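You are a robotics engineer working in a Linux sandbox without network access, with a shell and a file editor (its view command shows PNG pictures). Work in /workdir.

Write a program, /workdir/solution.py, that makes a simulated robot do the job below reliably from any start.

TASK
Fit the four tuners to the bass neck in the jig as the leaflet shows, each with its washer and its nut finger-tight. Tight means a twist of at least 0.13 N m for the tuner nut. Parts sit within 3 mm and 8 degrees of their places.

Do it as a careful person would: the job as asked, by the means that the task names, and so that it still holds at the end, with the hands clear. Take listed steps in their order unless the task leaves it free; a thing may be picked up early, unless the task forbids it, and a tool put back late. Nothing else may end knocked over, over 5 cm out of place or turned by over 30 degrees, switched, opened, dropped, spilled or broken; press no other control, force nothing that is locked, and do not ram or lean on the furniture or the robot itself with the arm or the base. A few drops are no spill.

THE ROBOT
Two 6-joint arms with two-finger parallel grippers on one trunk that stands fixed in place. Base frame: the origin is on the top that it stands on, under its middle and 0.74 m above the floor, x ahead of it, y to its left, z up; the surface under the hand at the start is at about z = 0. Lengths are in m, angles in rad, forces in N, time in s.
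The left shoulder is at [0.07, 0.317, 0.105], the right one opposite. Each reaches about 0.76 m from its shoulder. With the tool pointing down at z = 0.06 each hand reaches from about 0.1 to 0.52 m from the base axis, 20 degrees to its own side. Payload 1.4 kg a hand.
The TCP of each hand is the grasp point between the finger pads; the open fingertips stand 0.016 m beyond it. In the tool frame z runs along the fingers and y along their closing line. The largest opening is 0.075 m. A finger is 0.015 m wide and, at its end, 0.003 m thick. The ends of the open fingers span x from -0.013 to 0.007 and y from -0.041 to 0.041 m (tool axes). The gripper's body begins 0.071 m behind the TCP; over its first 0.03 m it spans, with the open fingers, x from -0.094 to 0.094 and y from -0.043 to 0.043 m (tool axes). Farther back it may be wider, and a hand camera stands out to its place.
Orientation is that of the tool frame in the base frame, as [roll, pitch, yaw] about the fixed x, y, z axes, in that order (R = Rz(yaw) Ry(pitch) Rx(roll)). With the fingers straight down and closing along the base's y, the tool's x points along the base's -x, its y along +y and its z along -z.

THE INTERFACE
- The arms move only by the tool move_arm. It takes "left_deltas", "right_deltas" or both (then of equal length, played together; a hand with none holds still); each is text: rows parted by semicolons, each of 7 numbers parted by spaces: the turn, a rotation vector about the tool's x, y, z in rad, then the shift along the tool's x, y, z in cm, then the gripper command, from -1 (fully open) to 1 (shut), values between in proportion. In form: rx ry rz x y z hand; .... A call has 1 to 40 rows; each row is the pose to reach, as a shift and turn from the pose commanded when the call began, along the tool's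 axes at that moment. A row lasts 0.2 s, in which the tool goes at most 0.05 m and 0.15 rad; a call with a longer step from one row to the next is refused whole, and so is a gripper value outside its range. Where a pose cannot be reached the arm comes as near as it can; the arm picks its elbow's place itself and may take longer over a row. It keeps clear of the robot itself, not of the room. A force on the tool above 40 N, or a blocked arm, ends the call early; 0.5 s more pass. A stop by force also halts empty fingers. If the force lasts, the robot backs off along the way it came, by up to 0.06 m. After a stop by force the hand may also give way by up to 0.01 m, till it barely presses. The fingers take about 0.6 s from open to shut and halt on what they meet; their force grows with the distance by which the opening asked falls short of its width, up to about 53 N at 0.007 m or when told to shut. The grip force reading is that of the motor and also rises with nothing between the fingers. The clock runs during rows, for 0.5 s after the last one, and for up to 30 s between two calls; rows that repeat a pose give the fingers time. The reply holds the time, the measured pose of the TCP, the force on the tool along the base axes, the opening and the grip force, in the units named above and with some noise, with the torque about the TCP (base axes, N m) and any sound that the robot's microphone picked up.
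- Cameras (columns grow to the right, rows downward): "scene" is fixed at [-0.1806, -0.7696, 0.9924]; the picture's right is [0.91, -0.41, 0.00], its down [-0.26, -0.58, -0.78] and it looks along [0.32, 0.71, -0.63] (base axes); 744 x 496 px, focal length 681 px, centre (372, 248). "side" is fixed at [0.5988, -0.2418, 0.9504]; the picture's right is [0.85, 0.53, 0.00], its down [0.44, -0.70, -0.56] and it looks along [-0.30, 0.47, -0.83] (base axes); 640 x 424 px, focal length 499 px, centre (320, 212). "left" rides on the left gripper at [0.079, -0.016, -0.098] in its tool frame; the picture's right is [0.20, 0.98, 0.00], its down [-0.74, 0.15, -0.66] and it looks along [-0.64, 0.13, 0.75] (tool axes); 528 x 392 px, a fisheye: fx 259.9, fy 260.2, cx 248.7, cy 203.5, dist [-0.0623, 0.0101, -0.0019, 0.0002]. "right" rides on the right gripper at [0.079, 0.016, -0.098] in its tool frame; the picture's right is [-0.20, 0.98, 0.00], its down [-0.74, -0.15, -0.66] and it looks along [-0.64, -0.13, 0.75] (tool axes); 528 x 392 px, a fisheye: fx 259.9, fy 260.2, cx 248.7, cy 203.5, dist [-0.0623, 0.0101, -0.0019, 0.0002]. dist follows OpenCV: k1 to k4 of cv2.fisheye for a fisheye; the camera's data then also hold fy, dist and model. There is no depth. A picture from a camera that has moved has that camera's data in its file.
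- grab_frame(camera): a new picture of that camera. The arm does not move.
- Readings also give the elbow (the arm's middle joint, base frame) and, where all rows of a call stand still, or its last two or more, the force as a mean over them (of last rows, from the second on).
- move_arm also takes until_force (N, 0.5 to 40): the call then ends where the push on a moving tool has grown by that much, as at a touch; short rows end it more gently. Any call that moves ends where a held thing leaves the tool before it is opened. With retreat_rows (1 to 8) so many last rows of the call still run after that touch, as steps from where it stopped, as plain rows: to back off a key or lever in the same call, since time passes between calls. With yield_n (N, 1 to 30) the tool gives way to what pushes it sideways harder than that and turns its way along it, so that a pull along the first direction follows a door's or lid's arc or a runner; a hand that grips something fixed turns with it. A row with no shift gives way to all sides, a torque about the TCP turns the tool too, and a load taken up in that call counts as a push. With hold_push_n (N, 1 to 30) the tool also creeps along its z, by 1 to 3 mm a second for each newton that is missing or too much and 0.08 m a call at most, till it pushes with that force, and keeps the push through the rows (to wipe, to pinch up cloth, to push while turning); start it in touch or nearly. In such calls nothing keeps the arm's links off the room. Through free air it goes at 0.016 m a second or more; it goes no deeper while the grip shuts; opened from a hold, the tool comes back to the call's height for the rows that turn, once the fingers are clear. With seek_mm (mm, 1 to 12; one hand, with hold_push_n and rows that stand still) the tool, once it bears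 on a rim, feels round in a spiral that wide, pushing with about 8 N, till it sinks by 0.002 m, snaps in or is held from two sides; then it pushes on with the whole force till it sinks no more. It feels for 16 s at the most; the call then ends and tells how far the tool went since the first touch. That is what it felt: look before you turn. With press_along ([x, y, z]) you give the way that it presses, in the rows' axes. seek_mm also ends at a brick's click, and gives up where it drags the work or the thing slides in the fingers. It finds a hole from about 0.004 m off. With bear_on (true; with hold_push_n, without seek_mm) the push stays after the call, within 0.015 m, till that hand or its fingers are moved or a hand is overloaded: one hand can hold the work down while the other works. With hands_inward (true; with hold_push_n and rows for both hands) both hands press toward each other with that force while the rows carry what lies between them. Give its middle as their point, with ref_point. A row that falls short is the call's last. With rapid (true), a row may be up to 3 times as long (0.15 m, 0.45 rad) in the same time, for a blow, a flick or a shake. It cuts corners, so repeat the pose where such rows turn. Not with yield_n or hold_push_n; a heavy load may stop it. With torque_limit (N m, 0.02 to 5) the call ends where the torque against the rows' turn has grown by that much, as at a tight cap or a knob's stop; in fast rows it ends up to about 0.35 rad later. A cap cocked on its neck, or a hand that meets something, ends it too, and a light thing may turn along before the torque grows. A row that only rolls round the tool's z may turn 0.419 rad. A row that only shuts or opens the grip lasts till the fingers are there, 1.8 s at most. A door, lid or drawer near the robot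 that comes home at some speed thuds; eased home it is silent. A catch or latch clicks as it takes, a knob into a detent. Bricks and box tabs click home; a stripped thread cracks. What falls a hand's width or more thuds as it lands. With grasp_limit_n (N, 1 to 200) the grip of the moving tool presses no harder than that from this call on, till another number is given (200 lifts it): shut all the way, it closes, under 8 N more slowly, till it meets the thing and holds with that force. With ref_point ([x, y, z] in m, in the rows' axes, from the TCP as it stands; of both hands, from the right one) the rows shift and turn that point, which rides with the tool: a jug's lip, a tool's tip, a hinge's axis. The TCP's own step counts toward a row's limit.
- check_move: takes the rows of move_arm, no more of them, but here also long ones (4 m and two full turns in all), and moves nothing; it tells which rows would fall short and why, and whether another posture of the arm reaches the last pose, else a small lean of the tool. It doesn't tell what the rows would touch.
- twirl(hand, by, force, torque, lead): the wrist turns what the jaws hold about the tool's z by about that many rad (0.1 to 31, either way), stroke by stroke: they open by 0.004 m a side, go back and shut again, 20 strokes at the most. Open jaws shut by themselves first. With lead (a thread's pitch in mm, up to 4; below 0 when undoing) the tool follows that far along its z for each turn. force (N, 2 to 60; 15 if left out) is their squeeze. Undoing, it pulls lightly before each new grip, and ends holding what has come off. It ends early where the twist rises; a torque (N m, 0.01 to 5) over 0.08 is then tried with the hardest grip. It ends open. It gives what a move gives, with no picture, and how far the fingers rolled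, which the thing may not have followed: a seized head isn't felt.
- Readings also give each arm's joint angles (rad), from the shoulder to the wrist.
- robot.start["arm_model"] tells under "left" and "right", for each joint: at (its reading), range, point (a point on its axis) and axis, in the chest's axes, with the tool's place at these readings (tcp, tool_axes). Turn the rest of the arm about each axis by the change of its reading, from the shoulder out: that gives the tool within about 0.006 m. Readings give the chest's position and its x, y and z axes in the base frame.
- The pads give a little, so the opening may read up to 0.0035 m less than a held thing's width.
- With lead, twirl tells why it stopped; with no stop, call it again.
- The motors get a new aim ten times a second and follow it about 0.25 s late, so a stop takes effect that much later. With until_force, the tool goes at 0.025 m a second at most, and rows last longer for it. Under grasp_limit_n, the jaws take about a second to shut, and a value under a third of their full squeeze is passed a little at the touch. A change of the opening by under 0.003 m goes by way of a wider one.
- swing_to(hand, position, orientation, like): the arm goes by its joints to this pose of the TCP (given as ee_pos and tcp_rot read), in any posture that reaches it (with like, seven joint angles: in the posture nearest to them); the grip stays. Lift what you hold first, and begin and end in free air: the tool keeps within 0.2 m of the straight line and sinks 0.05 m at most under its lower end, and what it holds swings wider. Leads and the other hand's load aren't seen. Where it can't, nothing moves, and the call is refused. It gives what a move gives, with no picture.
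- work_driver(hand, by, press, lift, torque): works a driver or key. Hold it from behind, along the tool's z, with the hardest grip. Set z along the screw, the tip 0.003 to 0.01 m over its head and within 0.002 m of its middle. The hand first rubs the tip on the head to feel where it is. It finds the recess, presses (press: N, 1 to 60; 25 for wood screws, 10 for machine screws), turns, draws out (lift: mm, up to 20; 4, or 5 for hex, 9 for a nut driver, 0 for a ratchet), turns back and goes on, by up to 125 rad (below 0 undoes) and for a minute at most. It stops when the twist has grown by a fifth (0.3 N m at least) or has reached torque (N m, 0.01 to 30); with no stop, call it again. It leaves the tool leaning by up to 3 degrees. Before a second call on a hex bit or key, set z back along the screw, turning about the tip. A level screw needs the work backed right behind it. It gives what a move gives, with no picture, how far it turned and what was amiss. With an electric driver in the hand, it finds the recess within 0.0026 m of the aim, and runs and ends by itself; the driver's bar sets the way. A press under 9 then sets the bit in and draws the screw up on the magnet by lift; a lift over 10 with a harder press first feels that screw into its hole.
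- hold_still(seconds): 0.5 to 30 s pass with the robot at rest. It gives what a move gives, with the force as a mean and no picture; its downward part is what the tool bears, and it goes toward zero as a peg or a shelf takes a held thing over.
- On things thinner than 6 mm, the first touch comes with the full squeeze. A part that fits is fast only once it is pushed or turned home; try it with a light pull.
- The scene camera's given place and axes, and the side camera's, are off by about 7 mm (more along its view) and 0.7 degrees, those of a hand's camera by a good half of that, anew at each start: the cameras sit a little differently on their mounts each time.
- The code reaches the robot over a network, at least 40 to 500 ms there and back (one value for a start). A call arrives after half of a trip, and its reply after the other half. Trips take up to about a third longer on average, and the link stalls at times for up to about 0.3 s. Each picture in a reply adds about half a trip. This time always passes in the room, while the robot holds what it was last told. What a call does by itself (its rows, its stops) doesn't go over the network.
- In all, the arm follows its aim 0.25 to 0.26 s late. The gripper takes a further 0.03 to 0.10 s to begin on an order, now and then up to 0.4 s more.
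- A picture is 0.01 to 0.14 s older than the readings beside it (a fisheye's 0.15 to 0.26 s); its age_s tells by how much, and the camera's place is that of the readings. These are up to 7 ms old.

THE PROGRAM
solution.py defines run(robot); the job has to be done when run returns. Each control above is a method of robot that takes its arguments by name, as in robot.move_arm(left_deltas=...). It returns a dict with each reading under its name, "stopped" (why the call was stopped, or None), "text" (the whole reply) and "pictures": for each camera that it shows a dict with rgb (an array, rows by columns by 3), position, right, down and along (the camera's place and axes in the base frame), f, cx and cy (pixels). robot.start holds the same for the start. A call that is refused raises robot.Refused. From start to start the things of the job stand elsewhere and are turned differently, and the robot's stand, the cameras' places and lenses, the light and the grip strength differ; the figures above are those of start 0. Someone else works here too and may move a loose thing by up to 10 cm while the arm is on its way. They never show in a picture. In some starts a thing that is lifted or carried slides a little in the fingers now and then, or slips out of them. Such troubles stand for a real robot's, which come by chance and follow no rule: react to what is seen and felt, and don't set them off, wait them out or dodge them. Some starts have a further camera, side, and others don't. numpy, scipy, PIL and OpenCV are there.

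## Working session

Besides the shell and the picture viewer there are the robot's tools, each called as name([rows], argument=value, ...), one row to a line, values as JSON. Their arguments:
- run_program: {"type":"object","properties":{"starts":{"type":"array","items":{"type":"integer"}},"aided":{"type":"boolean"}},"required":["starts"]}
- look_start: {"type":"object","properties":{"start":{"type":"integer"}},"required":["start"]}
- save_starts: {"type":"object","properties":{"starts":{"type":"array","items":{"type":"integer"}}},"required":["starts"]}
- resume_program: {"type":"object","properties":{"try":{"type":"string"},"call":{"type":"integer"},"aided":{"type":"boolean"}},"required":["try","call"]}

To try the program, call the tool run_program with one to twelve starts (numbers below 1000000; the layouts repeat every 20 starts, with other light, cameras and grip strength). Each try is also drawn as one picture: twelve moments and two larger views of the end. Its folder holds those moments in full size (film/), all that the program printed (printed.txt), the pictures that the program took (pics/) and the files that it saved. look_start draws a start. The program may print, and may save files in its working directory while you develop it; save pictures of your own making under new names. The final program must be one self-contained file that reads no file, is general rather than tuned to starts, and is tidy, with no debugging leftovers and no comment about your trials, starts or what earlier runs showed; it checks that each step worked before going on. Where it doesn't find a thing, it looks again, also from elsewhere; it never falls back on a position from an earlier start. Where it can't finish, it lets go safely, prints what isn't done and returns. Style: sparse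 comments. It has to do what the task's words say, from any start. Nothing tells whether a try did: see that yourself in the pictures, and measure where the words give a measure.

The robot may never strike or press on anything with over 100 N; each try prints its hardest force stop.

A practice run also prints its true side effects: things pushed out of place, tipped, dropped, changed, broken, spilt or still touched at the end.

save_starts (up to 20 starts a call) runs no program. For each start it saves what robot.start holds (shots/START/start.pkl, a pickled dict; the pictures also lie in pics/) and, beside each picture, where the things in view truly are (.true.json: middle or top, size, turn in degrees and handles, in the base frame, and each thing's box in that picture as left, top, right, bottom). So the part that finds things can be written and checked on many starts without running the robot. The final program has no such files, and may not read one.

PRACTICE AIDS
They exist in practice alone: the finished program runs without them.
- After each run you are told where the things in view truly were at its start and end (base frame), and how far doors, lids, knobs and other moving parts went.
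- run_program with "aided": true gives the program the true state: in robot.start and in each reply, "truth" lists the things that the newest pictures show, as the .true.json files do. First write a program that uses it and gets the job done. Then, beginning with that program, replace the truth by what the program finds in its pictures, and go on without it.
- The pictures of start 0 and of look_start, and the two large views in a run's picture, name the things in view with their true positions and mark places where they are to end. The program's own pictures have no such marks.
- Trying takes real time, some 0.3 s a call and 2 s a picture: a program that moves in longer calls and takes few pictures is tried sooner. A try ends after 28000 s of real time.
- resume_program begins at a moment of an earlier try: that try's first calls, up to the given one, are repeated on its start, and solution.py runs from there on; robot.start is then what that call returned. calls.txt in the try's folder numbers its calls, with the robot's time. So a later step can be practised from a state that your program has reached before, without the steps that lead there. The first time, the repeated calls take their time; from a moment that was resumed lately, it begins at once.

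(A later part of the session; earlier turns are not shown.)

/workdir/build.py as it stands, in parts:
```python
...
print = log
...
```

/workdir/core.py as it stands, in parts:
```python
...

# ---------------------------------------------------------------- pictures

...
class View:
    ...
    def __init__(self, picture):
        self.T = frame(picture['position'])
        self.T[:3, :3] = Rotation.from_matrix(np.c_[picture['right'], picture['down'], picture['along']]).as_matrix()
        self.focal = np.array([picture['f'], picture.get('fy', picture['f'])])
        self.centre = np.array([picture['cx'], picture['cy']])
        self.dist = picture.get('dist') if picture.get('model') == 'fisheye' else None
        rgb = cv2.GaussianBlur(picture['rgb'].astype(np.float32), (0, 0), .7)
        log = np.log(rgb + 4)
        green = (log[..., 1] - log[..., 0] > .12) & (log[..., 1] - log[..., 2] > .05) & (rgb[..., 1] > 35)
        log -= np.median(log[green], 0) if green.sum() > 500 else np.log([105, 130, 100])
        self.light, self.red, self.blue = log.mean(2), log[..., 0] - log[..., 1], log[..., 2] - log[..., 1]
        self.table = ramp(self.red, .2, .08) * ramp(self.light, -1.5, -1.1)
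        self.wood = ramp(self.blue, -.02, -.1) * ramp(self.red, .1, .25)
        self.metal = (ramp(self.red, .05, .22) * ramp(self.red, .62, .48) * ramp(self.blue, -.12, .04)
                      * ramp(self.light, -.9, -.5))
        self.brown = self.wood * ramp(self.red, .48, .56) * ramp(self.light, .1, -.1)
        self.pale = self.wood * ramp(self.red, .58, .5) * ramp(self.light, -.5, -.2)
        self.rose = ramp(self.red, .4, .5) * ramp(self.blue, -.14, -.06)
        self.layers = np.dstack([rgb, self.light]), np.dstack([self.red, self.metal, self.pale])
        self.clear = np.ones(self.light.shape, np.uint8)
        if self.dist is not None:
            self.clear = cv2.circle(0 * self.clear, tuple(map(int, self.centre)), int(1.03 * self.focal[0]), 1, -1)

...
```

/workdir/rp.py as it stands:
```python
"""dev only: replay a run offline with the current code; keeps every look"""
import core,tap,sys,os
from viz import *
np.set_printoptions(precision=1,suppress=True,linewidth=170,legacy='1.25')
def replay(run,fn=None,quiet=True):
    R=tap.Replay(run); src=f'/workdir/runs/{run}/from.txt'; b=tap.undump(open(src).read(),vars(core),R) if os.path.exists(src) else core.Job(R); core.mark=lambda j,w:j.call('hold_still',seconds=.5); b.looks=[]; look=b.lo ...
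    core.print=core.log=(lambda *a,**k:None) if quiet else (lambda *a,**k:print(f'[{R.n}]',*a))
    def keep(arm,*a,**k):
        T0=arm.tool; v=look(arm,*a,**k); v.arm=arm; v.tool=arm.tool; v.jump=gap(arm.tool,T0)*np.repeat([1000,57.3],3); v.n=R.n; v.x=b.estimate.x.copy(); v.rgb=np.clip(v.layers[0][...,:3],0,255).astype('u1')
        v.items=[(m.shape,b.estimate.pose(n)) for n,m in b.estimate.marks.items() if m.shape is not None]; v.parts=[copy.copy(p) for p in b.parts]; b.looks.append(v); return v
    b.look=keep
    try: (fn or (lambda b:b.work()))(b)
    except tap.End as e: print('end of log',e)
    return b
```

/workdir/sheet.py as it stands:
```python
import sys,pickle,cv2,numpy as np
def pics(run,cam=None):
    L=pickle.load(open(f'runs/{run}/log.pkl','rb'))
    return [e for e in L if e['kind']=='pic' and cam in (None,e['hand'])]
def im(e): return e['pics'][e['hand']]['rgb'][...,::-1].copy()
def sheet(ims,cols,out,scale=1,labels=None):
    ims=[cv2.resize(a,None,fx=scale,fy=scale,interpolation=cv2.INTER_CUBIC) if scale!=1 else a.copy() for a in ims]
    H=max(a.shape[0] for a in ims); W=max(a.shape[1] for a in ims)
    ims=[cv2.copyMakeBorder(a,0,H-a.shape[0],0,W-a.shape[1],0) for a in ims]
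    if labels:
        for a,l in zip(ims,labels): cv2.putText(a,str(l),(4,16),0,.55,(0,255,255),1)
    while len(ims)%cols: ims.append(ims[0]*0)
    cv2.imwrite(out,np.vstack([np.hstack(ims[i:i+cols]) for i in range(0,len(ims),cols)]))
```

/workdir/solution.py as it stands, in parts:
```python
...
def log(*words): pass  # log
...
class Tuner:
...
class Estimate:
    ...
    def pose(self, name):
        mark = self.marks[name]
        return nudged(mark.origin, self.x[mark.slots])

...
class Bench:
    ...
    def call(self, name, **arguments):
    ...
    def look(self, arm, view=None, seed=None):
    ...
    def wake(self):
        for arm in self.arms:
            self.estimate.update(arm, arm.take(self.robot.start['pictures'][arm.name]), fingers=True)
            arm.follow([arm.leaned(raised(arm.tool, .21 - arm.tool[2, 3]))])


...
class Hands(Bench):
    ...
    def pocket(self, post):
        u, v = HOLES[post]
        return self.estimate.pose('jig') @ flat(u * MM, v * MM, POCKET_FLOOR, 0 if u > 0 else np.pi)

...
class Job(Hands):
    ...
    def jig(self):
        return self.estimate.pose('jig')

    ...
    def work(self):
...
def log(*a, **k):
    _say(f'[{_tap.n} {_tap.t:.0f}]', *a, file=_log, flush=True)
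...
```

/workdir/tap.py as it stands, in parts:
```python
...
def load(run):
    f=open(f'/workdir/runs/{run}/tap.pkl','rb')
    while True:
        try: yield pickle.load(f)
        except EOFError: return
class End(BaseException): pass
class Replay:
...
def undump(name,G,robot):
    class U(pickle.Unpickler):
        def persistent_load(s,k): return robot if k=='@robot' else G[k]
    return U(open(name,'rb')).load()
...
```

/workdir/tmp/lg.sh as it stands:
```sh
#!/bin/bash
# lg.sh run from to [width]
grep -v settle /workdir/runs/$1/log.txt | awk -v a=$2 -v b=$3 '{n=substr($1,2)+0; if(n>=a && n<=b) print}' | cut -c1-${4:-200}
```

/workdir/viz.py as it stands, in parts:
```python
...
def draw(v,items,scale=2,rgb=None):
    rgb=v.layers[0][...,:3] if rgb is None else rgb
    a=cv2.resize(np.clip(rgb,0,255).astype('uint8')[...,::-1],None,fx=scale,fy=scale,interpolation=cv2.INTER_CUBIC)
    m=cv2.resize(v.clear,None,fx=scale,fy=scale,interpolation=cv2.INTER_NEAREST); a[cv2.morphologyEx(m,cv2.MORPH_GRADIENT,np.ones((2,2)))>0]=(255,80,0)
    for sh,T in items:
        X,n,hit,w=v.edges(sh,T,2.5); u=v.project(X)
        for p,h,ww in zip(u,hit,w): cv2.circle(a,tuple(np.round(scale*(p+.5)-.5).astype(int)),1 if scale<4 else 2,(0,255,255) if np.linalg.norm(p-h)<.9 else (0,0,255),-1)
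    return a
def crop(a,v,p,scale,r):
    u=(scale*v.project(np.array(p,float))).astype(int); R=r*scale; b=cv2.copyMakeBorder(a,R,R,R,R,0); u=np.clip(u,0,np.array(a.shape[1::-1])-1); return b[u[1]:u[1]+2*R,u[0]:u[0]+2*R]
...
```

View /workdir/runs/017_start20/film.png

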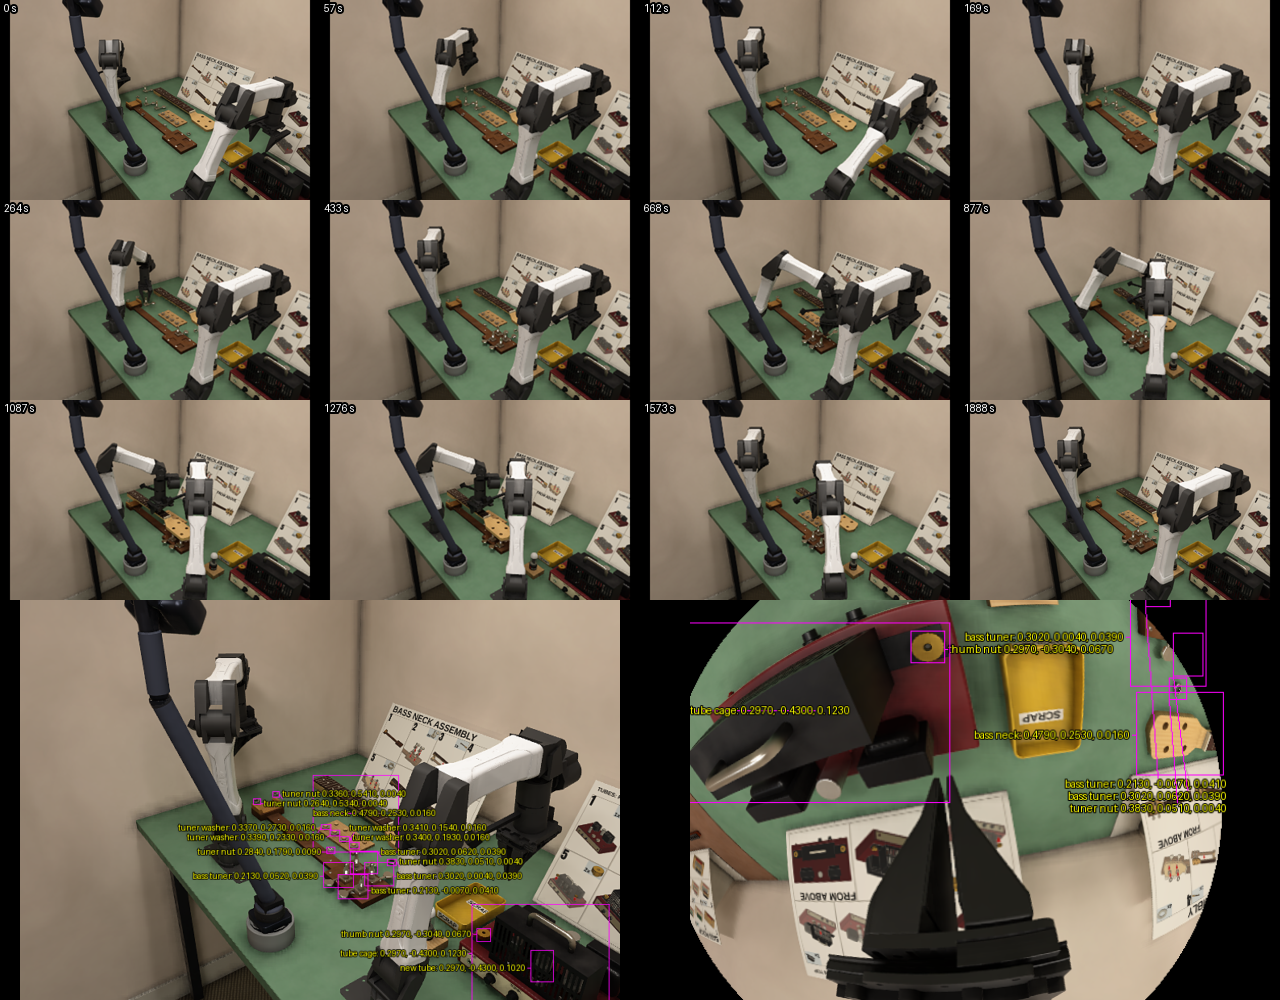

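```bash
cd /workdir && tmp/lg.sh 017_start20 26 100 170 | grep -v "look "
```

```text
[26 57] MARK survey
[26 57] parts w[336 160  16] w[333 200  16] w[330 240  16] w[327 280  16] t[123 476  27] t[338 361  27] t[311 435  27] t[394 587  27] n[317 548   3] n[232 335  13] n[335 
[26 57] inspect [278. 184.  11.]
[32 70] inspect [250. 144.  11.]
[38 85] inspect [242. 394.  11.]
[44 98] inspect [ 550. -236.   11.]
[52 120] MARK seek
[52 120] parts w[336 160  16] w[333 200  16] w[330 240  16] w[327 280  16] t[123 476  27] t[338 361  27] t[311 435  27] t[394 587  27] n[317 548   3] n[232 335  13] n[335
[52 120] shift nut left 0.01 [335.4  59.3  -0. ] 0 0
[55 130]  confirm nut 0.96 [ 0.   0.3  0.  -0.  -0.   1.1]
[56 133]  down [ 0.3  0.1 -0.3] [-0.1  0.1  0.9]
[57 135]  grip nut 18.4 [ 0.1  0.  -0.1] [-0.5  0.3  1.1]
[59 136]  hold 0.48 [ 0.5 -0.6  0.1 -0.5 -0.8 -0.4] 18.3
[59 136]  to [380.   60.    0.2]
[61 142]  put [ 0.7 -1.   2.4] [-0.1  0.   1. ]
[65 150] MARK <lambda>
[65 150] shift nut left 0.0 [231.8 334.5  10. ] 0 0
[67 156]  confirm nut 0.97 [-0.3  0.1  0.   0.  -0.   0.1]
[68 158]  down [ 0.7  0.4 -0.1] [ 1.  -0.3  4.4]
[69 160]  grip nut 18.5 [ 0.7  0.7 -0.1] [ 0.5 -0.   2.9]
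[71 162]  hold 0.65 [-0.7  0.3  1.7 -0.1 -0.4  0.2] 18.4
[71 162]  to [230. 540.   0.]
[72 166] stopped in row 15 (left hand): the arm was blocked; the commanded pose is now the measured one stopped in row 15 (left hand): the arm was blocked; the commanded 
[72 166] Trouble: the left arm stopped: stopped in row 15 (left hand): the arm was blocked; the commanded pose is now the measured one.
[72 166]  to [230. 550.   0.]
[74 171]  put [15.5  0.  33.2] [-1.  -7.3  4.9]
[75 173] stopped in row 3 (left hand): the arm was blocked (forearm on something outside); the commanded pose is now the measured one stopped in row 3 (left hand): the ar
[75 173] Trouble: the left arm stopped: stopped in row 3 (left hand): the arm was blocked (forearm on something outside); the commanded pose is now the measured one.
[75 173]  to [240. 550.   0.]
[77 178]  put [ 1.4 -8.9 27.5] [-2.4 -5.8  3.9]
[78 180] stopped in row 3 (left hand): the arm was blocked; the commanded pose is now the measured one stopped in row 3 (left hand): the arm was blocked; the commanded po
[78 180] Trouble: the left arm stopped: stopped in row 3 (left hand): the arm was blocked; the commanded pose is now the measured one.
[78 180]  to [240. 540.   0.]
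[80 184]  put [4.8 2.  9.3] [-0.2 -1.9  1.4]
[85 195] MARK recover
[85 195] fetch tuner left 0.09 [337.9 360.8  -0. ] 0
[87 200]  confirm tuner 0.84 [ 0.5  0.3 -0.  -0.   0.   0.2]
[88 203]  down [ 2.5  2.9 -1. ] [-0.7  1.   1.4]
[92 216]  grip tuner 12.4 [ 0.2  2.3 -0.8] [-0.8 -0.4  0. ]
[94 218]  hold 0.83 [-0.  -0.  -0.2  0.5  0.5  1.8] 12.4
[96 222]  hold 0.69 [-0.   0.4 -0.  -0.3  0.9 -1. ] 12.4
```

```bash
cd /workdir && ls runs/017_start20/pics | head -8; ls runs/017_start20/film; cat > tmp/pp.py <<'E'
"""pp.py run n n n ... : sheet of the pictures taken at/after these calls"""
import sys; sys.path.insert(0,'/workdir')
import tap,cv2
from sheet import sheet
run=sys.argv[1]; ns=[int(a) for a in sys.argv[2:]]; ims=[]
for i,(n,kw,r) in enumerate(tap.load(run)):
    if i in ns and not isinstance(r,str):
        for k,p in r.get('pictures',{}).items():
            a=p['rgb'][...,::-1].copy(); cv2.putText(a,f'{i} {k}',(4,16),0,.6,(0,255,255),2); ims.append(cv2.resize(a,(528,392))); 
            if i==0: print(k,p['position'])
    if i>max(ns): break
sheet(ims,3,'v/a.png')
E
python tmp/pp.py 017_start20 0 24 26; grep -n "166\.\|16[2-6]\." runs/017_start20/calls.txt | head -4
```

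```text
000_left.json
000_left.png
000_right.json
000_right.png
000_scene.json
000_scene.png
000_side.json
000_side.png
00_0s.png
01_57s.png
02_112s.png
03_169s.png
04_264s.png
05_433s.png
06_668s.png
07_877s.png
08_1087s.png
09_1276s.png
10_1573s.png
11_1888s.png
scene [-0.4137 -0.7803  0.8092]
right [ 0.3196 -0.279   0.23  ]
left [0.0819 0.5234 0.2163]
side [ 0.045  -0.151   1.0559]
71:71 162.3 s grab_frame
72:72 166.5 s move_arm
466:466 1166.2 s move_arm
```

View /workdir/v/a.png

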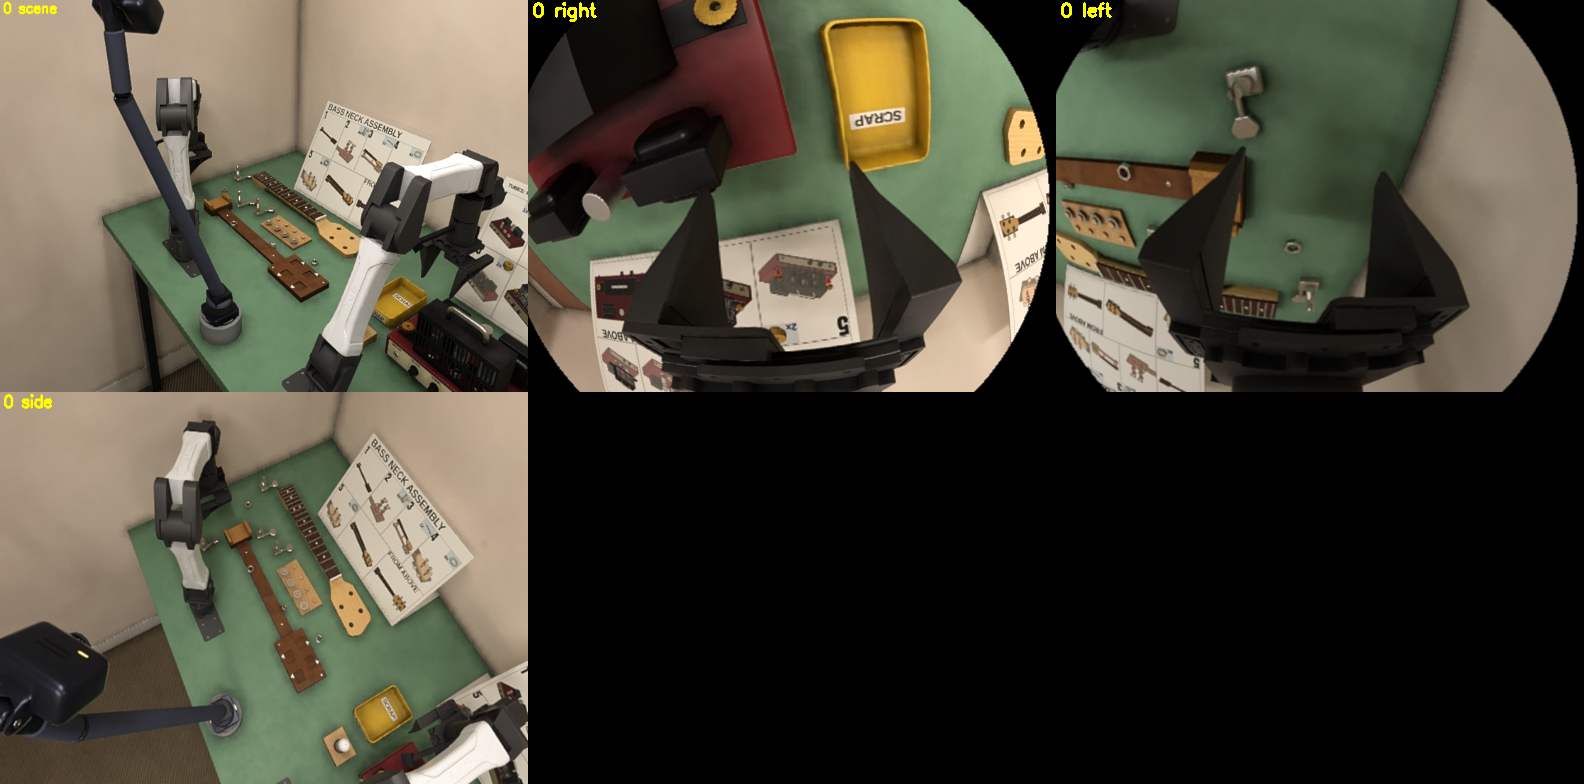

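```bash
cd /workdir; for s in 20 21 22 23 24 25 26 27; do echo -n "$s: "; grep -E "\] (neck|board) (\[|raised)" runs/017_start$s/log.txt | sed 's/^\[[0-9 ]*\] //' | head -8 | tr '\n' ';'; echo; done; echo; for s in 20 21 25 26 27; do echo $s; grep -E "  tuner [0-3]" runs/017_start$s/log.txt | cut -c1-130| head -8; done; echo; tmp/lg.sh 017_start21 505 522 150; tmp/lg.sh 017_start25 350 362 150
```

```text
20: neck [464.3  91. ] 0.96;board [350.4 221.1] 0.99;neck [464.1  91. ] 0.96;board [350.4 221.3] 0.95;neck [462.5  90.6] 0.97;board [350.3 221.4] 0.94;neck [463.5  87.6] 0.95;board [350.6 221.6] 0.98;
21: neck [ 460.8 -143.9] 0.66;board [361.2  60.8] 0.54;neck [ 468.  -149.7] 0.91;board [363.   56.3] 0.93;neck [ 467.7 -150.4] 0.92;board [362.8  55.3] 0.94;neck [ 467.9 -150.2] 0.95;board [362.7  55.1] 0.91;
22: neck [ 449.2 -164.4] 0.85;board [363.6  27.8] 0.74;neck [ 450.3 -165.5] 0.99;board [363.9  26.8] 0.97;
23: neck [ 473.4 -159.1] 0.94;board [355.3  30.3] 0.98;
24: neck [ 358.1 -166.1] 0.83;board [241.3  55.7] 0.79;
25: neck [ 475.3 -173.7] 0.92;board [349.4  32.1] 0.87;neck [ 476.1 -173. ] 0.84;board [349.6  33.1] 0.85;neck [ 476.2 -173.2] 0.9;board [349.4  32.4] 0.86;neck [ 476.2 -173.1] 0.87;board [349.5  32.7] 0.89;
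26: neck [ 459.9 -190.5] 0.9;board [355.1 -44.2] 0.91;
27: neck [ 451.7 -213.5] 0.93;board [355.9  27.4] 0.99;

20
[172 439]  tuner 3 0.71 [-1.2  0.2 -1.7  0.7  1.4  0.6] 0.71 [-1.2  0.2 -1.7  0.7  1.4  0.6]
[172 439]  tuner 2 0.94 [-0.3  0.   0.1 -0.   0.9  1. ] 0.94 [-0.3  0.   0.1 -0.   0.9  1. ]
[172 439]  tuner 1 0.54 [-0.8  0.3 -1.   0.3 -0.5 -1.3] 0.81 [-0.5  2.8  0.6  8.   0.8 -3.1]
[172 439]  tuner 0 0.52 [ 0.9  0.3  0.3  0.1 -0.8 -1.3] 0.76 [ 1.9  0.6  1.6 -0.2 -8.2 -1.4]
[280 708]  tuner 3 0.6 [-1.1 -0.2 -1.6  1.3  1.4  0.9] 0.64 [-1.2  1.4  1.3  5.8  4.8 -1. ]
[280 708]  tuner 2 0.92 [-0.2  0.2 -0.1  0.5  0.7  0.9] 0.92 [-0.2  0.2 -0.1  0.5  0.7  0.9]
[280 708]  tuner 1 0.64 [-0.9  0.   0.2 -0.3 -0.5 -3.3] 0.68 [-1.5  1.1  1.9  5.4  5.1 -2. ]
[280 708]  tuner 0 0.42 [ 1.3  0.   0.5  0.4 -0.4 -2. ] 0.78 [ 2.6  0.2  1.7 -0.  -7.9 -2.2]
21
[320 705]  tuner 2 0.94 [-0.1  0.3 -0.2  0.   0.3  0.9] 0.94 [-0.1  0.3 -0.2  0.   0.3  0.9]
[320 705]  tuner 3 0.81 [-0.5 -0.6 -1.5  1.7  1.3 -0.9] 0.85 [-1.2 -2.   0.8 -4.8  6.6  0.4]
[320 705]  tuner 0 0.91 [-0.1  0.4 -0.4  0.2  0.5  0.9] 0.91 [-0.1  0.4 -0.4  0.2  0.5  0.9]
[320 705]  tuner 1 0.69 [-0.9  0.9 -1.4  0.4  0.2 -1. ] 0.91 [-0.6  2.7  0.5  8.1  1.7 -1.9]
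[383 824]  tuner 2 0.92 [-0.3  0.4  0.1 -0.1  0.3  1. ] 0.92 [-0.3  0.4  0.1 -0.1  0.3  1. ]
[383 824]  tuner 3 0.89 [-0.4 -0.5 -1.6  1.1  0.8 -1.1] 0.89 [-0.4 -0.5 -1.6  1.1  0.8 -1.1]
[383 824]  tuner 0 0.9 [-0.2  0.7 -0.   0.3  0.3  0.3] 0.9 [-0.2  0.7 -0.   0.3  0.3  0.3]
[383 824]  tuner 1 0.21 [-1.1  0.2 -0.2 -0.1  0.4 -2.1] 0.51 [-3.6 -1.5  1.6 -5.1  7.5 -1.9]
25
[258 557]  tuner 0 0.9 [-0.  -0.4 -0.4  0.   0.4  0.4] 0.9 [-1.1 -0.2  1.5 -1.1  2.3  0.4]
[258 557]  tuner 2 0.9 [-0.  -0.1 -0.2  0.4  0.5  0.7] 0.9 [-0.  -0.1 -0.2  0.4  0.5  0.7]
[258 557]  tuner 1 0.39 [-0.9  1.   0.6 -0.6 -0.9  3.3] 0.52 [-2.3  3.3  1.6  6.3  4.8  3.5]
[258 557]  tuner 3 0.52 [-1.6  1.4 -0.3  1.   0.7  3. ] 0.71 [-2.1  3.1  1.2  4.7  4.3  0.7]
[305 664]  tuner 0 0.91 [ 0.2 -0.3 -0.9  0.1  0.3  0.2] 0.91 [ 0.2 -0.3 -0.9  0.1  0.3  0.2]
[305 664]  tuner 2 0.94 [ 0.1 -0.  -0.5  0.1  0.5  0.6] 0.94 [ 0.1 -0.  -0.5  0.1  0.5  0.6]
[305 664]  tuner 1 0.36 [-1.2  0.8 -0.1  0.7 -0.8  4.1] 0.73 [-2.2  4.1  1.7  5.4  4.9  2.2]
[305 664]  tuner 3 0.18 [-1.1  0.4  0.1 -0.8  0.   0.1] 0.32 [-1.2  4.4  2.4  7.1 -0.4  1. ]
26
[186 387]  tuner 0 0.92 [-0.4 -0.4 -0.3  0.2  0.7 -0.1] 0.92 [-0.4 -0.4 -0.3  0.2  0.7 -0.1]
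[186 387]  tuner 2 0.91 [-0.2  0.2 -0.3  0.3  0.6  1. ] 0.91 [-0.2  0.2 -0.3  0.3  0.6  1. ]
[186 387]  tuner 1 0.59 [-0.   0.3 -0.8 -0.8 -0.6 -1.2] 0.68 [-0.2  2.1  1.3  7.6  1.1 -1.8]
[186 387]  tuner 3 0.88 [-0.5  0.1 -1.9  1.   1.4  0.2] 0.88 [-0.5  0.1 -1.9  1.   1.4  0.2]
27
[219 470]  tuner 3 0.84 [-0.9  0.4 -1.9  1.   2.1 -0.8] 0.84 [-0.9  0.4 -1.9  1.   2.1 -0.8]
[219 470]  tuner 2 0.89 [ 0.1  0.3 -0.6 -0.1  0.6  1.3] 0.89 [ 0.1  0.3 -0.6 -0.1  0.6  1.3]
[219 470]  tuner 0 0.91 [-0.1 -0.3 -0.8 -0.   0.6 -0.3] 0.91 [-0.1 -0.3 -0.8 -0.   0.6 -0.3]
[219 470]  tuner 1 0.45 [-0.1  0.1 -0.6 -0.3 -0.  -1.6] 0.65 [ 0.3  3.1  1.   7.6  0.4 -4.6]
[240 509]  tuner 3 0.72 [-0.8  0.3 -1.8  1.   2.2 -0.6] 0.72 [-0.8  0.3 -1.8  1.   2.2 -0.6]
[240 509]  tuner 2 0.95 [ 0.2  0.2 -0.7 -0.   0.7  1.1] 0.95 [ 0.2  0.2 -0.7 -0.   0.7  1.1]
[240 509]  tuner 0 0.91 [-0.2 -0.2 -0.7  0.2  0.6 -0.3] 0.91 [-0.2 -0.2 -0.7  0.2  0.6 -0.3]
[240 509]  tuner 1 0.0 [ 0.2 -1.  -0.2  0.6 -0.2 -1.1] 0.34 [-2.9 -2.8  1.6 -4.5  5.2 -1.9]

[505 1060] MARK seek
[505 1060] parts w[340  40  16] w[348  79  16] w[356 118  16] n[149 149   4] n[191  73   4] n[204 129   4] n[332   2  17] n[ 350 -123    4]
[508 1064] look right {'jig', 'board', 'neck'}  [-0.1  0.  -0.1 -0.   0.   0. ]
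[510 1068] look right {'jig', 'board', 'neck'}  [ 0.2 -0.1  0.2  0.  -0.1 -0. ]
[510 1068]  tuner 2 0.91 [-0.2  0.1  0.  -0.3  0.2  0.8] 0.91 [-0.2  0.1  0.  -0.3  0.2  0.8]
[510 1068]  tuner 3 0.87 [-0.4 -0.5 -1.5  1.2  1.  -0.9] 0.87 [-0.4 -0.5 -1.5  1.2  1.  -0.9]
[510 1068]  tuner 0 0.92 [-0.2  0.4 -0.1 -0.1  0.4  0.3] 0.94 [-0.8  1.   1.6  3.7  1.4  0.4]
[510 1068]  tuner 1 0.52 [-1.1  1.2 -0.9 -1.1  1.8  0. ] 0.59 [-2.   2.2  1.8  4.7  6.4  0.3]
[511 1070] MARK check_tuners
[513 1073] look right {'jig', 'board', 'neck'}  [ 0.2 -0.1 -0.   0.  -0.  -0. ]
[513 1073] neck grasp -0.5235987755982988 [ -0.  202.1  21. ] 14.999999999999995
[515 1079] look left {'board', 'neck'} {'jig'} [-0.8  0.2 -1.   0.2  0.2  0. ]
[517 1082] look left {'jig', 'board'} {'neck'} [ 0.3 -0.1 -0.3 -0.  -0.1 -0. ]
[517 1082] Trouble: the neck is no longer where it was.
[519 1086] MARK recover
[522 1093] look right {'jig'}  [ 0.2 -0.2  0.1  0.  -0.  -0. ]
[350 768] look right {'jig', 'neck', 'board'}  [ 0.1  0.   0.1  0.  -0.   0. ]
[352 772] look right {'jig', 'neck', 'board'}  [ 0.6 -0.6  0.2 -0.  -0.  -0.2]
[352 772]  tuner 0 0.87 [-0.1 -0.2 -0.4  0.1  0.4  0.3] 0.88 [-1.2 -0.   1.4 -0.8  2.6  0.3]
[352 772]  tuner 2 0.92 [-0.1 -0.1 -0.2  0.2  0.7  1. ] 0.92 [-0.1 -0.1 -0.2  0.2  0.7  1. ]
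[352 772]  tuner 1 0.48 [-0.9  2.2  0.4 -1.1 -1.1  1.4] 0.68 [-2.2  3.8  1.6  5.7  4.5  2.3]
[352 772]  tuner 3 0.49 [-1.7  1.2 -0.5  0.6  0.7  3.8] 0.63 [-2.1  3.7  1.6  5.5  4.7  1. ]
[353 774] MARK check_tuners
[355 776] look right {'jig', 'neck', 'board'}  [-0.3  0.1 -0.1 -0.   0.   0.1]
[355 776] neck grasp -0.6981317007977318 [ -0.  203.5  21.1] 19.999999999999993
[357 782] look left set() {'jig', 'neck', 'board'} [0. 0. 0. 0. 0. 0.]
[359 786] look left {'jig'} {'board', 'neck'} [ 0.1  0.  -0.1 -0.  -0.  -0. ]
[359 786] Trouble: the neck is no longer where it was.
[361 790] MARK recover
```

```bash
cd /workdir && grep -hE " hold " runs/017_start2*/log.txt | awk '{w=$NF; k=(w<14)?"tuner":(w<20.5)?"nut":"washer"; a[k]=a[k]" "$4} END{for(k in a) print k":"a[k]}'; echo; tmp/lg.sh 017_start25 92 125 130 | grep -v look; echo; tmp/lg.sh 017_start27 78 92 130 | grep -v look;  tmp/lg.sh 017_start27 178 192 130 | grep -v look; echo;  tmp/lg.sh 017_start20 165 240 130 | grep -v look
```

```text
washer: 0.49 0.72 0.85 0.77 0.97 0.82 0.74 0.79 0.66
nut: 0.48 0.65 0.36 0.17 0.5 0.75 0.31 0.64 1.0 0.66 0.58 0.38 0.51 0.52 0.63 0.55 0.38 0.55 0.57 0.39 0.66
tuner: 0.83 0.69 0.97 0.83 0.96 0.98 0.77 0.64 0.58 0.0 0.53 0.7 0.83 0.28 0.0 0.88 0.79 0.6 0.59 0.93 0.0 0.95 0.84 0.92 0.81 0.8 0.68 0.78 0.76 0.69 0.8 0.82 0.9 0.83 0.89 0.73 0.65 0.33 0.63 0.43 0.66 0.82 0.94 0.94 0.72 0.97 0.85 0.93 0.8 0.77 0.84 0.86 0.74 0.97 0.99 0.93 0.91 0.95 0.86 0.86 0.72 0.78 0.0 0.93 0.89 0.93 0.7 0.92 0.0 0.91 0.93 0.0 0.87 0.9 0.7 0.28 0.56 0.0 0.0 0.14 0.83 0.84 0.92 0.81 0.9 0.77 0.76 0.78 0.77 0.85 0.72 0.68 0.64 0.83 0.95 0.44 0.94 0.83 0.78 0.89 0.84 0.92 0.92 0.79 0.91 0.83 0.9 0.82 0.84 0.87 0.69 0.85 0.95 0.84 0.8 0.62 0.0 0.8 0.59 0.86 0.62 0.79 0.65 0.83 0.86 0.85 0.0 0.75 0.95 0.0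 0.7 0.76 0.39 0.4 0.0 0.77 0.85 0.65 0.66 0.46 0.81

[92 196]  hold 0.7 [ 1.1 -0.2 -0.1 -0.  -1.1  0. ] 12.8
[93 199]  put [ 0.1 -1.4  2. ] [ 0.3  0.  -0.6]
[96 206] fetch tuner right 0.01 [171.3 -11.8   0. ] 0
[99 217]  confirm tuner 0.93 [-2.9 -2.9  0.  -0.   0.  -0.5]
[100 220]  down [1.8 0.5 1.1] [-0.8  0.2  0.5]
[101 221]  grip tuner 12.9 [1.3 0.5 1.1] [ 0.5 -0.1  1.7]
[103 223]  hold 0.92 [-0.3 -0.4 -0.3 -0.3  0.3 -0.4] 12.9
[105 228]  hold 0.0 [-0.3 -0.1 -0.3 -0.3  0.3 -0.8] 12.9
[105 228] Trouble: a tuner sits oddly in the fingers.
[105 228]  to [ 360. -240.    0.]
[107 231]  hold 0.91 [-0.1 -0.  -0.3  0.1  0.  -0.4] 12.9
[108 234]  put [0.7 0.3 1. ] [0.7 0.1 0.6]
[112 240] MARK recover
[112 240] fetch tuner right 0.01 [ 360.7 -240.     0. ] 0
[114 242]  confirm tuner 0.81 [ 0.2  1.2 -0.   0.   0.   0.5]
[115 245]  down [ 0.1 -0.5  1.5] [-0.1 -0.4  2.1]
[116 246]  grip tuner 12.8 [0.  0.2 1. ] [ 0.9 -0.2  1.9]
[118 248]  hold 0.93 [ 0.1 -0.4 -0.3 -0.2  0.  -0.5] 12.8
[120 251]  hold 0.0 [ 0.2  0.  -0.3 -0.5  0.5 -0.3] 12.8

[79 153] MARK seat_tuner
[79 153] shift tuner left 0.3 [348.4 263.8  -0. ] 0 0
[82 163]  confirm tuner 0.76 [ 0.3 -1.  -0.   0.   0.   1.3]
[83 166]  down [-0.2  1.3  1.7] [-0.3  0.3  0.5]
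[84 167]  grip tuner 12.8 [-0.6  1.4  1.1] [-0.7  0.2  1.7]
[86 168]  hold 0.8 [ 0.2 -0.1 -0.3 -0.3 -0.6  0.7] 12.8
[86 168]  to [150. 100.   0.]
[87 172] stopped in row 11 (left hand): the held thing left the tool; the commanded pose is now the measured one stopped in row 11
[87 172] Trouble: the left arm stopped: stopped in row 11 (left hand): the held thing left the tool; the commanded pose is now the
[90 176] MARK recover
[90 176] seek [300.3 184.3  95.5]
[178 383]  confirm tuner 0.93 [-1.9 -0.   0.  -0.   0.   1. ]
[179 386]  down [-7.4 -0.1  2.7] [-0.2 -0.7  1.2]
[183 398]  grip tuner 13.1 [-4.  -2.2 -0.1] [-0.2 -1.2 -0. ]
[185 399]  hold 0.85 [-1.  -0.3 -0.5  0.1  0.7  0.1] 13.1
[187 405]  hold 0.0 [-0.1 -0.2 -0.3  0.1 -0.3  0.6] 13.1
[187 405] Trouble: a tuner sits oddly in the fingers.
[187 405]  to [ 340. -240.    0.]
[189 408]  hold 0.75 [ 0.  -0.3 -0.3  0.1  0.2  1.1] 13.1
[190 410]  put [0.2 2.9 2.5] [-0.9  0.   0. ]

[167 427] MARK seat_tuner
[172 439]  tuner 3 0.71 [-1.2  0.2 -1.7  0.7  1.4  0.6] 0.71 [-1.2  0.2 -1.7  0.7  1.4  0.6]
[172 439]  tuner 2 0.94 [-0.3  0.   0.1 -0.   0.9  1. ] 0.94 [-0.3  0.   0.1 -0.   0.9  1. ]
[172 439]  tuner 1 0.54 [-0.8  0.3 -1.   0.3 -0.5 -1.3] 0.81 [-0.5  2.8  0.6  8.   0.8 -3.1]
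[172 439]  tuner 0 0.52 [ 0.9  0.3  0.3  0.1 -0.8 -1.3] 0.76 [ 1.9  0.6  1.6 -0.2 -8.2 -1.4]
[173 442] MARK check_tuners
[173 442] fetch tuner left 0.43 [282.5  15.5  13.6] 8
[177 456]  down [ 3.5  2.5 32.7] [ 1.  -0.6 20.1]
[181 469]  grip tuner 0.0 [-3.6 -1.9 31.8] [-4.   0.9 17.6]
[181 469] Trouble: the fingers missed a tuner.
[184 474] MARK recover
[184 474] seek [278.5  15.7  40.5]
[197 505] neck [464.1  91. ] 0.96
[197 505] board [350.4 221.3] 0.95
[211 538] MARK seek
[211 538] parts w[336 160  16] w[333 200  16] w[330 240  16] w[327 280  16] t[234  -8  39] n[317 548   3] n[245 541   4] n[380  59
[211 538] shift nut left 0.0 [275.3 177.7  10. ] 0 0
[213 544]  confirm nut 0.0 [-1.5  0.2 -0.  -0.  -0.  -0.2]
[213 544] Trouble: a nut is no longer where it was.
[215 548] MARK recover
[215 548] fetch tuner left 0.0 [282.2  16.3  16. ] 0
[217 552]  confirm tuner 0.65 [-0.8  0.9 -0.  -0.   0.   0.5]
[218 556]  down [ -2.3  -0.4 -10.4] [0.3 0.2 1.7]
[222 569]  grip tuner 13.0 [-1.7  0.8 -8.8] [-0.1 -0.1 -0.2]
[224 571]  hold 0.58 [ 0.4  0.2  0.1  0.1 -0.3 -1.3] 13.0
[226 574]  hold 0.0 [ 0.   0.1  0.   0.1 -0.1 -0.7] 13.0
[226 574] Trouble: a tuner sits oddly in the fingers.
[226 574]  to [160. -60.   0.]
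[228 579]  hold 0.53 [-1.   0.8  3.7  0.7  0.5 -0.4] 13.0
[229 582]  put [5.1 1.  0.3] [ 1.4 -2.1  4. ]
[233 588] MARK recover
[233 588] fetch tuner left 0.42 [234.  -11.6  12.6] 8
[236 595]  down [ 4.1  3.3 -3.6] [-0.4 -0.1  0.9]
[240 608]  grip tuner 12.7 [-0.5  1.4 -3.5] [ 0.4 -0.5  0.3]
```

```bash
cd /workdir && cat >> rp.py <<'E'

import re
def own(run):
    exec(open(f'/workdir/runs/{run}/solution.py').read().split('\nimport sys, traceback')[0],vars(core))
def at_mark(run,n):
    """the job at the last MARK at or before call n, with a replay robot standing there"""
    marks=[(int(a),int(t)) for a,t in re.findall(r'^\[(\d+) (\d+)\] MARK',open(f'/workdir/runs/{run}/log.txt').read(),re.M) if int(a)<=n]
    R=tap.Replay(run)
    while R.n<marks[-1][0]:
        e=next(R._g)
        if not isinstance(e[2],str): R.n+=1; R.t=e[2].get('time_s',R.t)
    return tap.undump(f'/workdir/runs/{run}/ck_{R.t:.1f}.pkl',vars(core),R)
def upto(run,a,n,quiet=True):
    """replay from the mark before call a up to call n; returns the job with .looks"""
    try: b=at_mark(run,a); fn=b.work
    except IndexError: b=core.Job(tap.Replay(run)); fn=lambda:(b.wake(),b.work())
    R=b.robot; b.looks=[]; look=b.look; core.mark=lambda j,w:j.call('hold_still',seconds=.5)
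    core.print=core.log=(lambda *a,**k:None) if quiet else (lambda *a,**k:print(f'[{R.n}]',*a))
    def keep(arm,*a,**k):
        v=look(arm,*a,**k); v.arm=arm; v.tool=arm.tool; v.n=R.n; v.rgb=np.clip(v.layers[0][...,:3],0,255).astype('u1')
        v.items=[(m.shape,b.estimate.pose(n)) for n,m in b.estimate.marks.items() if m.shape is not None]; v.parts=[copy.copy(p) for p in b.parts]; b.looks.append(v)
        if R.n>=n: raise tap.End('done')
        return v
    b.look=keep
    try: fn()
    except tap.End as e: pass
    return b
E
cat > tmp/v1.py <<'E'
import sys; sys.path.insert(0,'/workdir')
from rp import *
ims=[]
for run,a,n in (('017_start21',316,320),('017_start25',254,258)):
    b=upto(run,a,n)
    for v in b.looks[-2:]:
        ims.append(crop(draw(v,[(Tuner.shape,b.pocket(k)) for k in range(4)],3),v,b.jig[:3,3]+[0,0,.02],3,125))
sheet(ims,2,'v/a.png'); ims=[]
for run,a,n in (('017_start21',512,517),('017_start25',354,359)):
    b=upto(run,a,n)
    for v in b.looks[-2:]: ims.append(draw(v,v.items,2)[:,100:950])
sheet(ims,2,'v/b.png')
E
python tmp/v1.py
```

```text
(no output)
```

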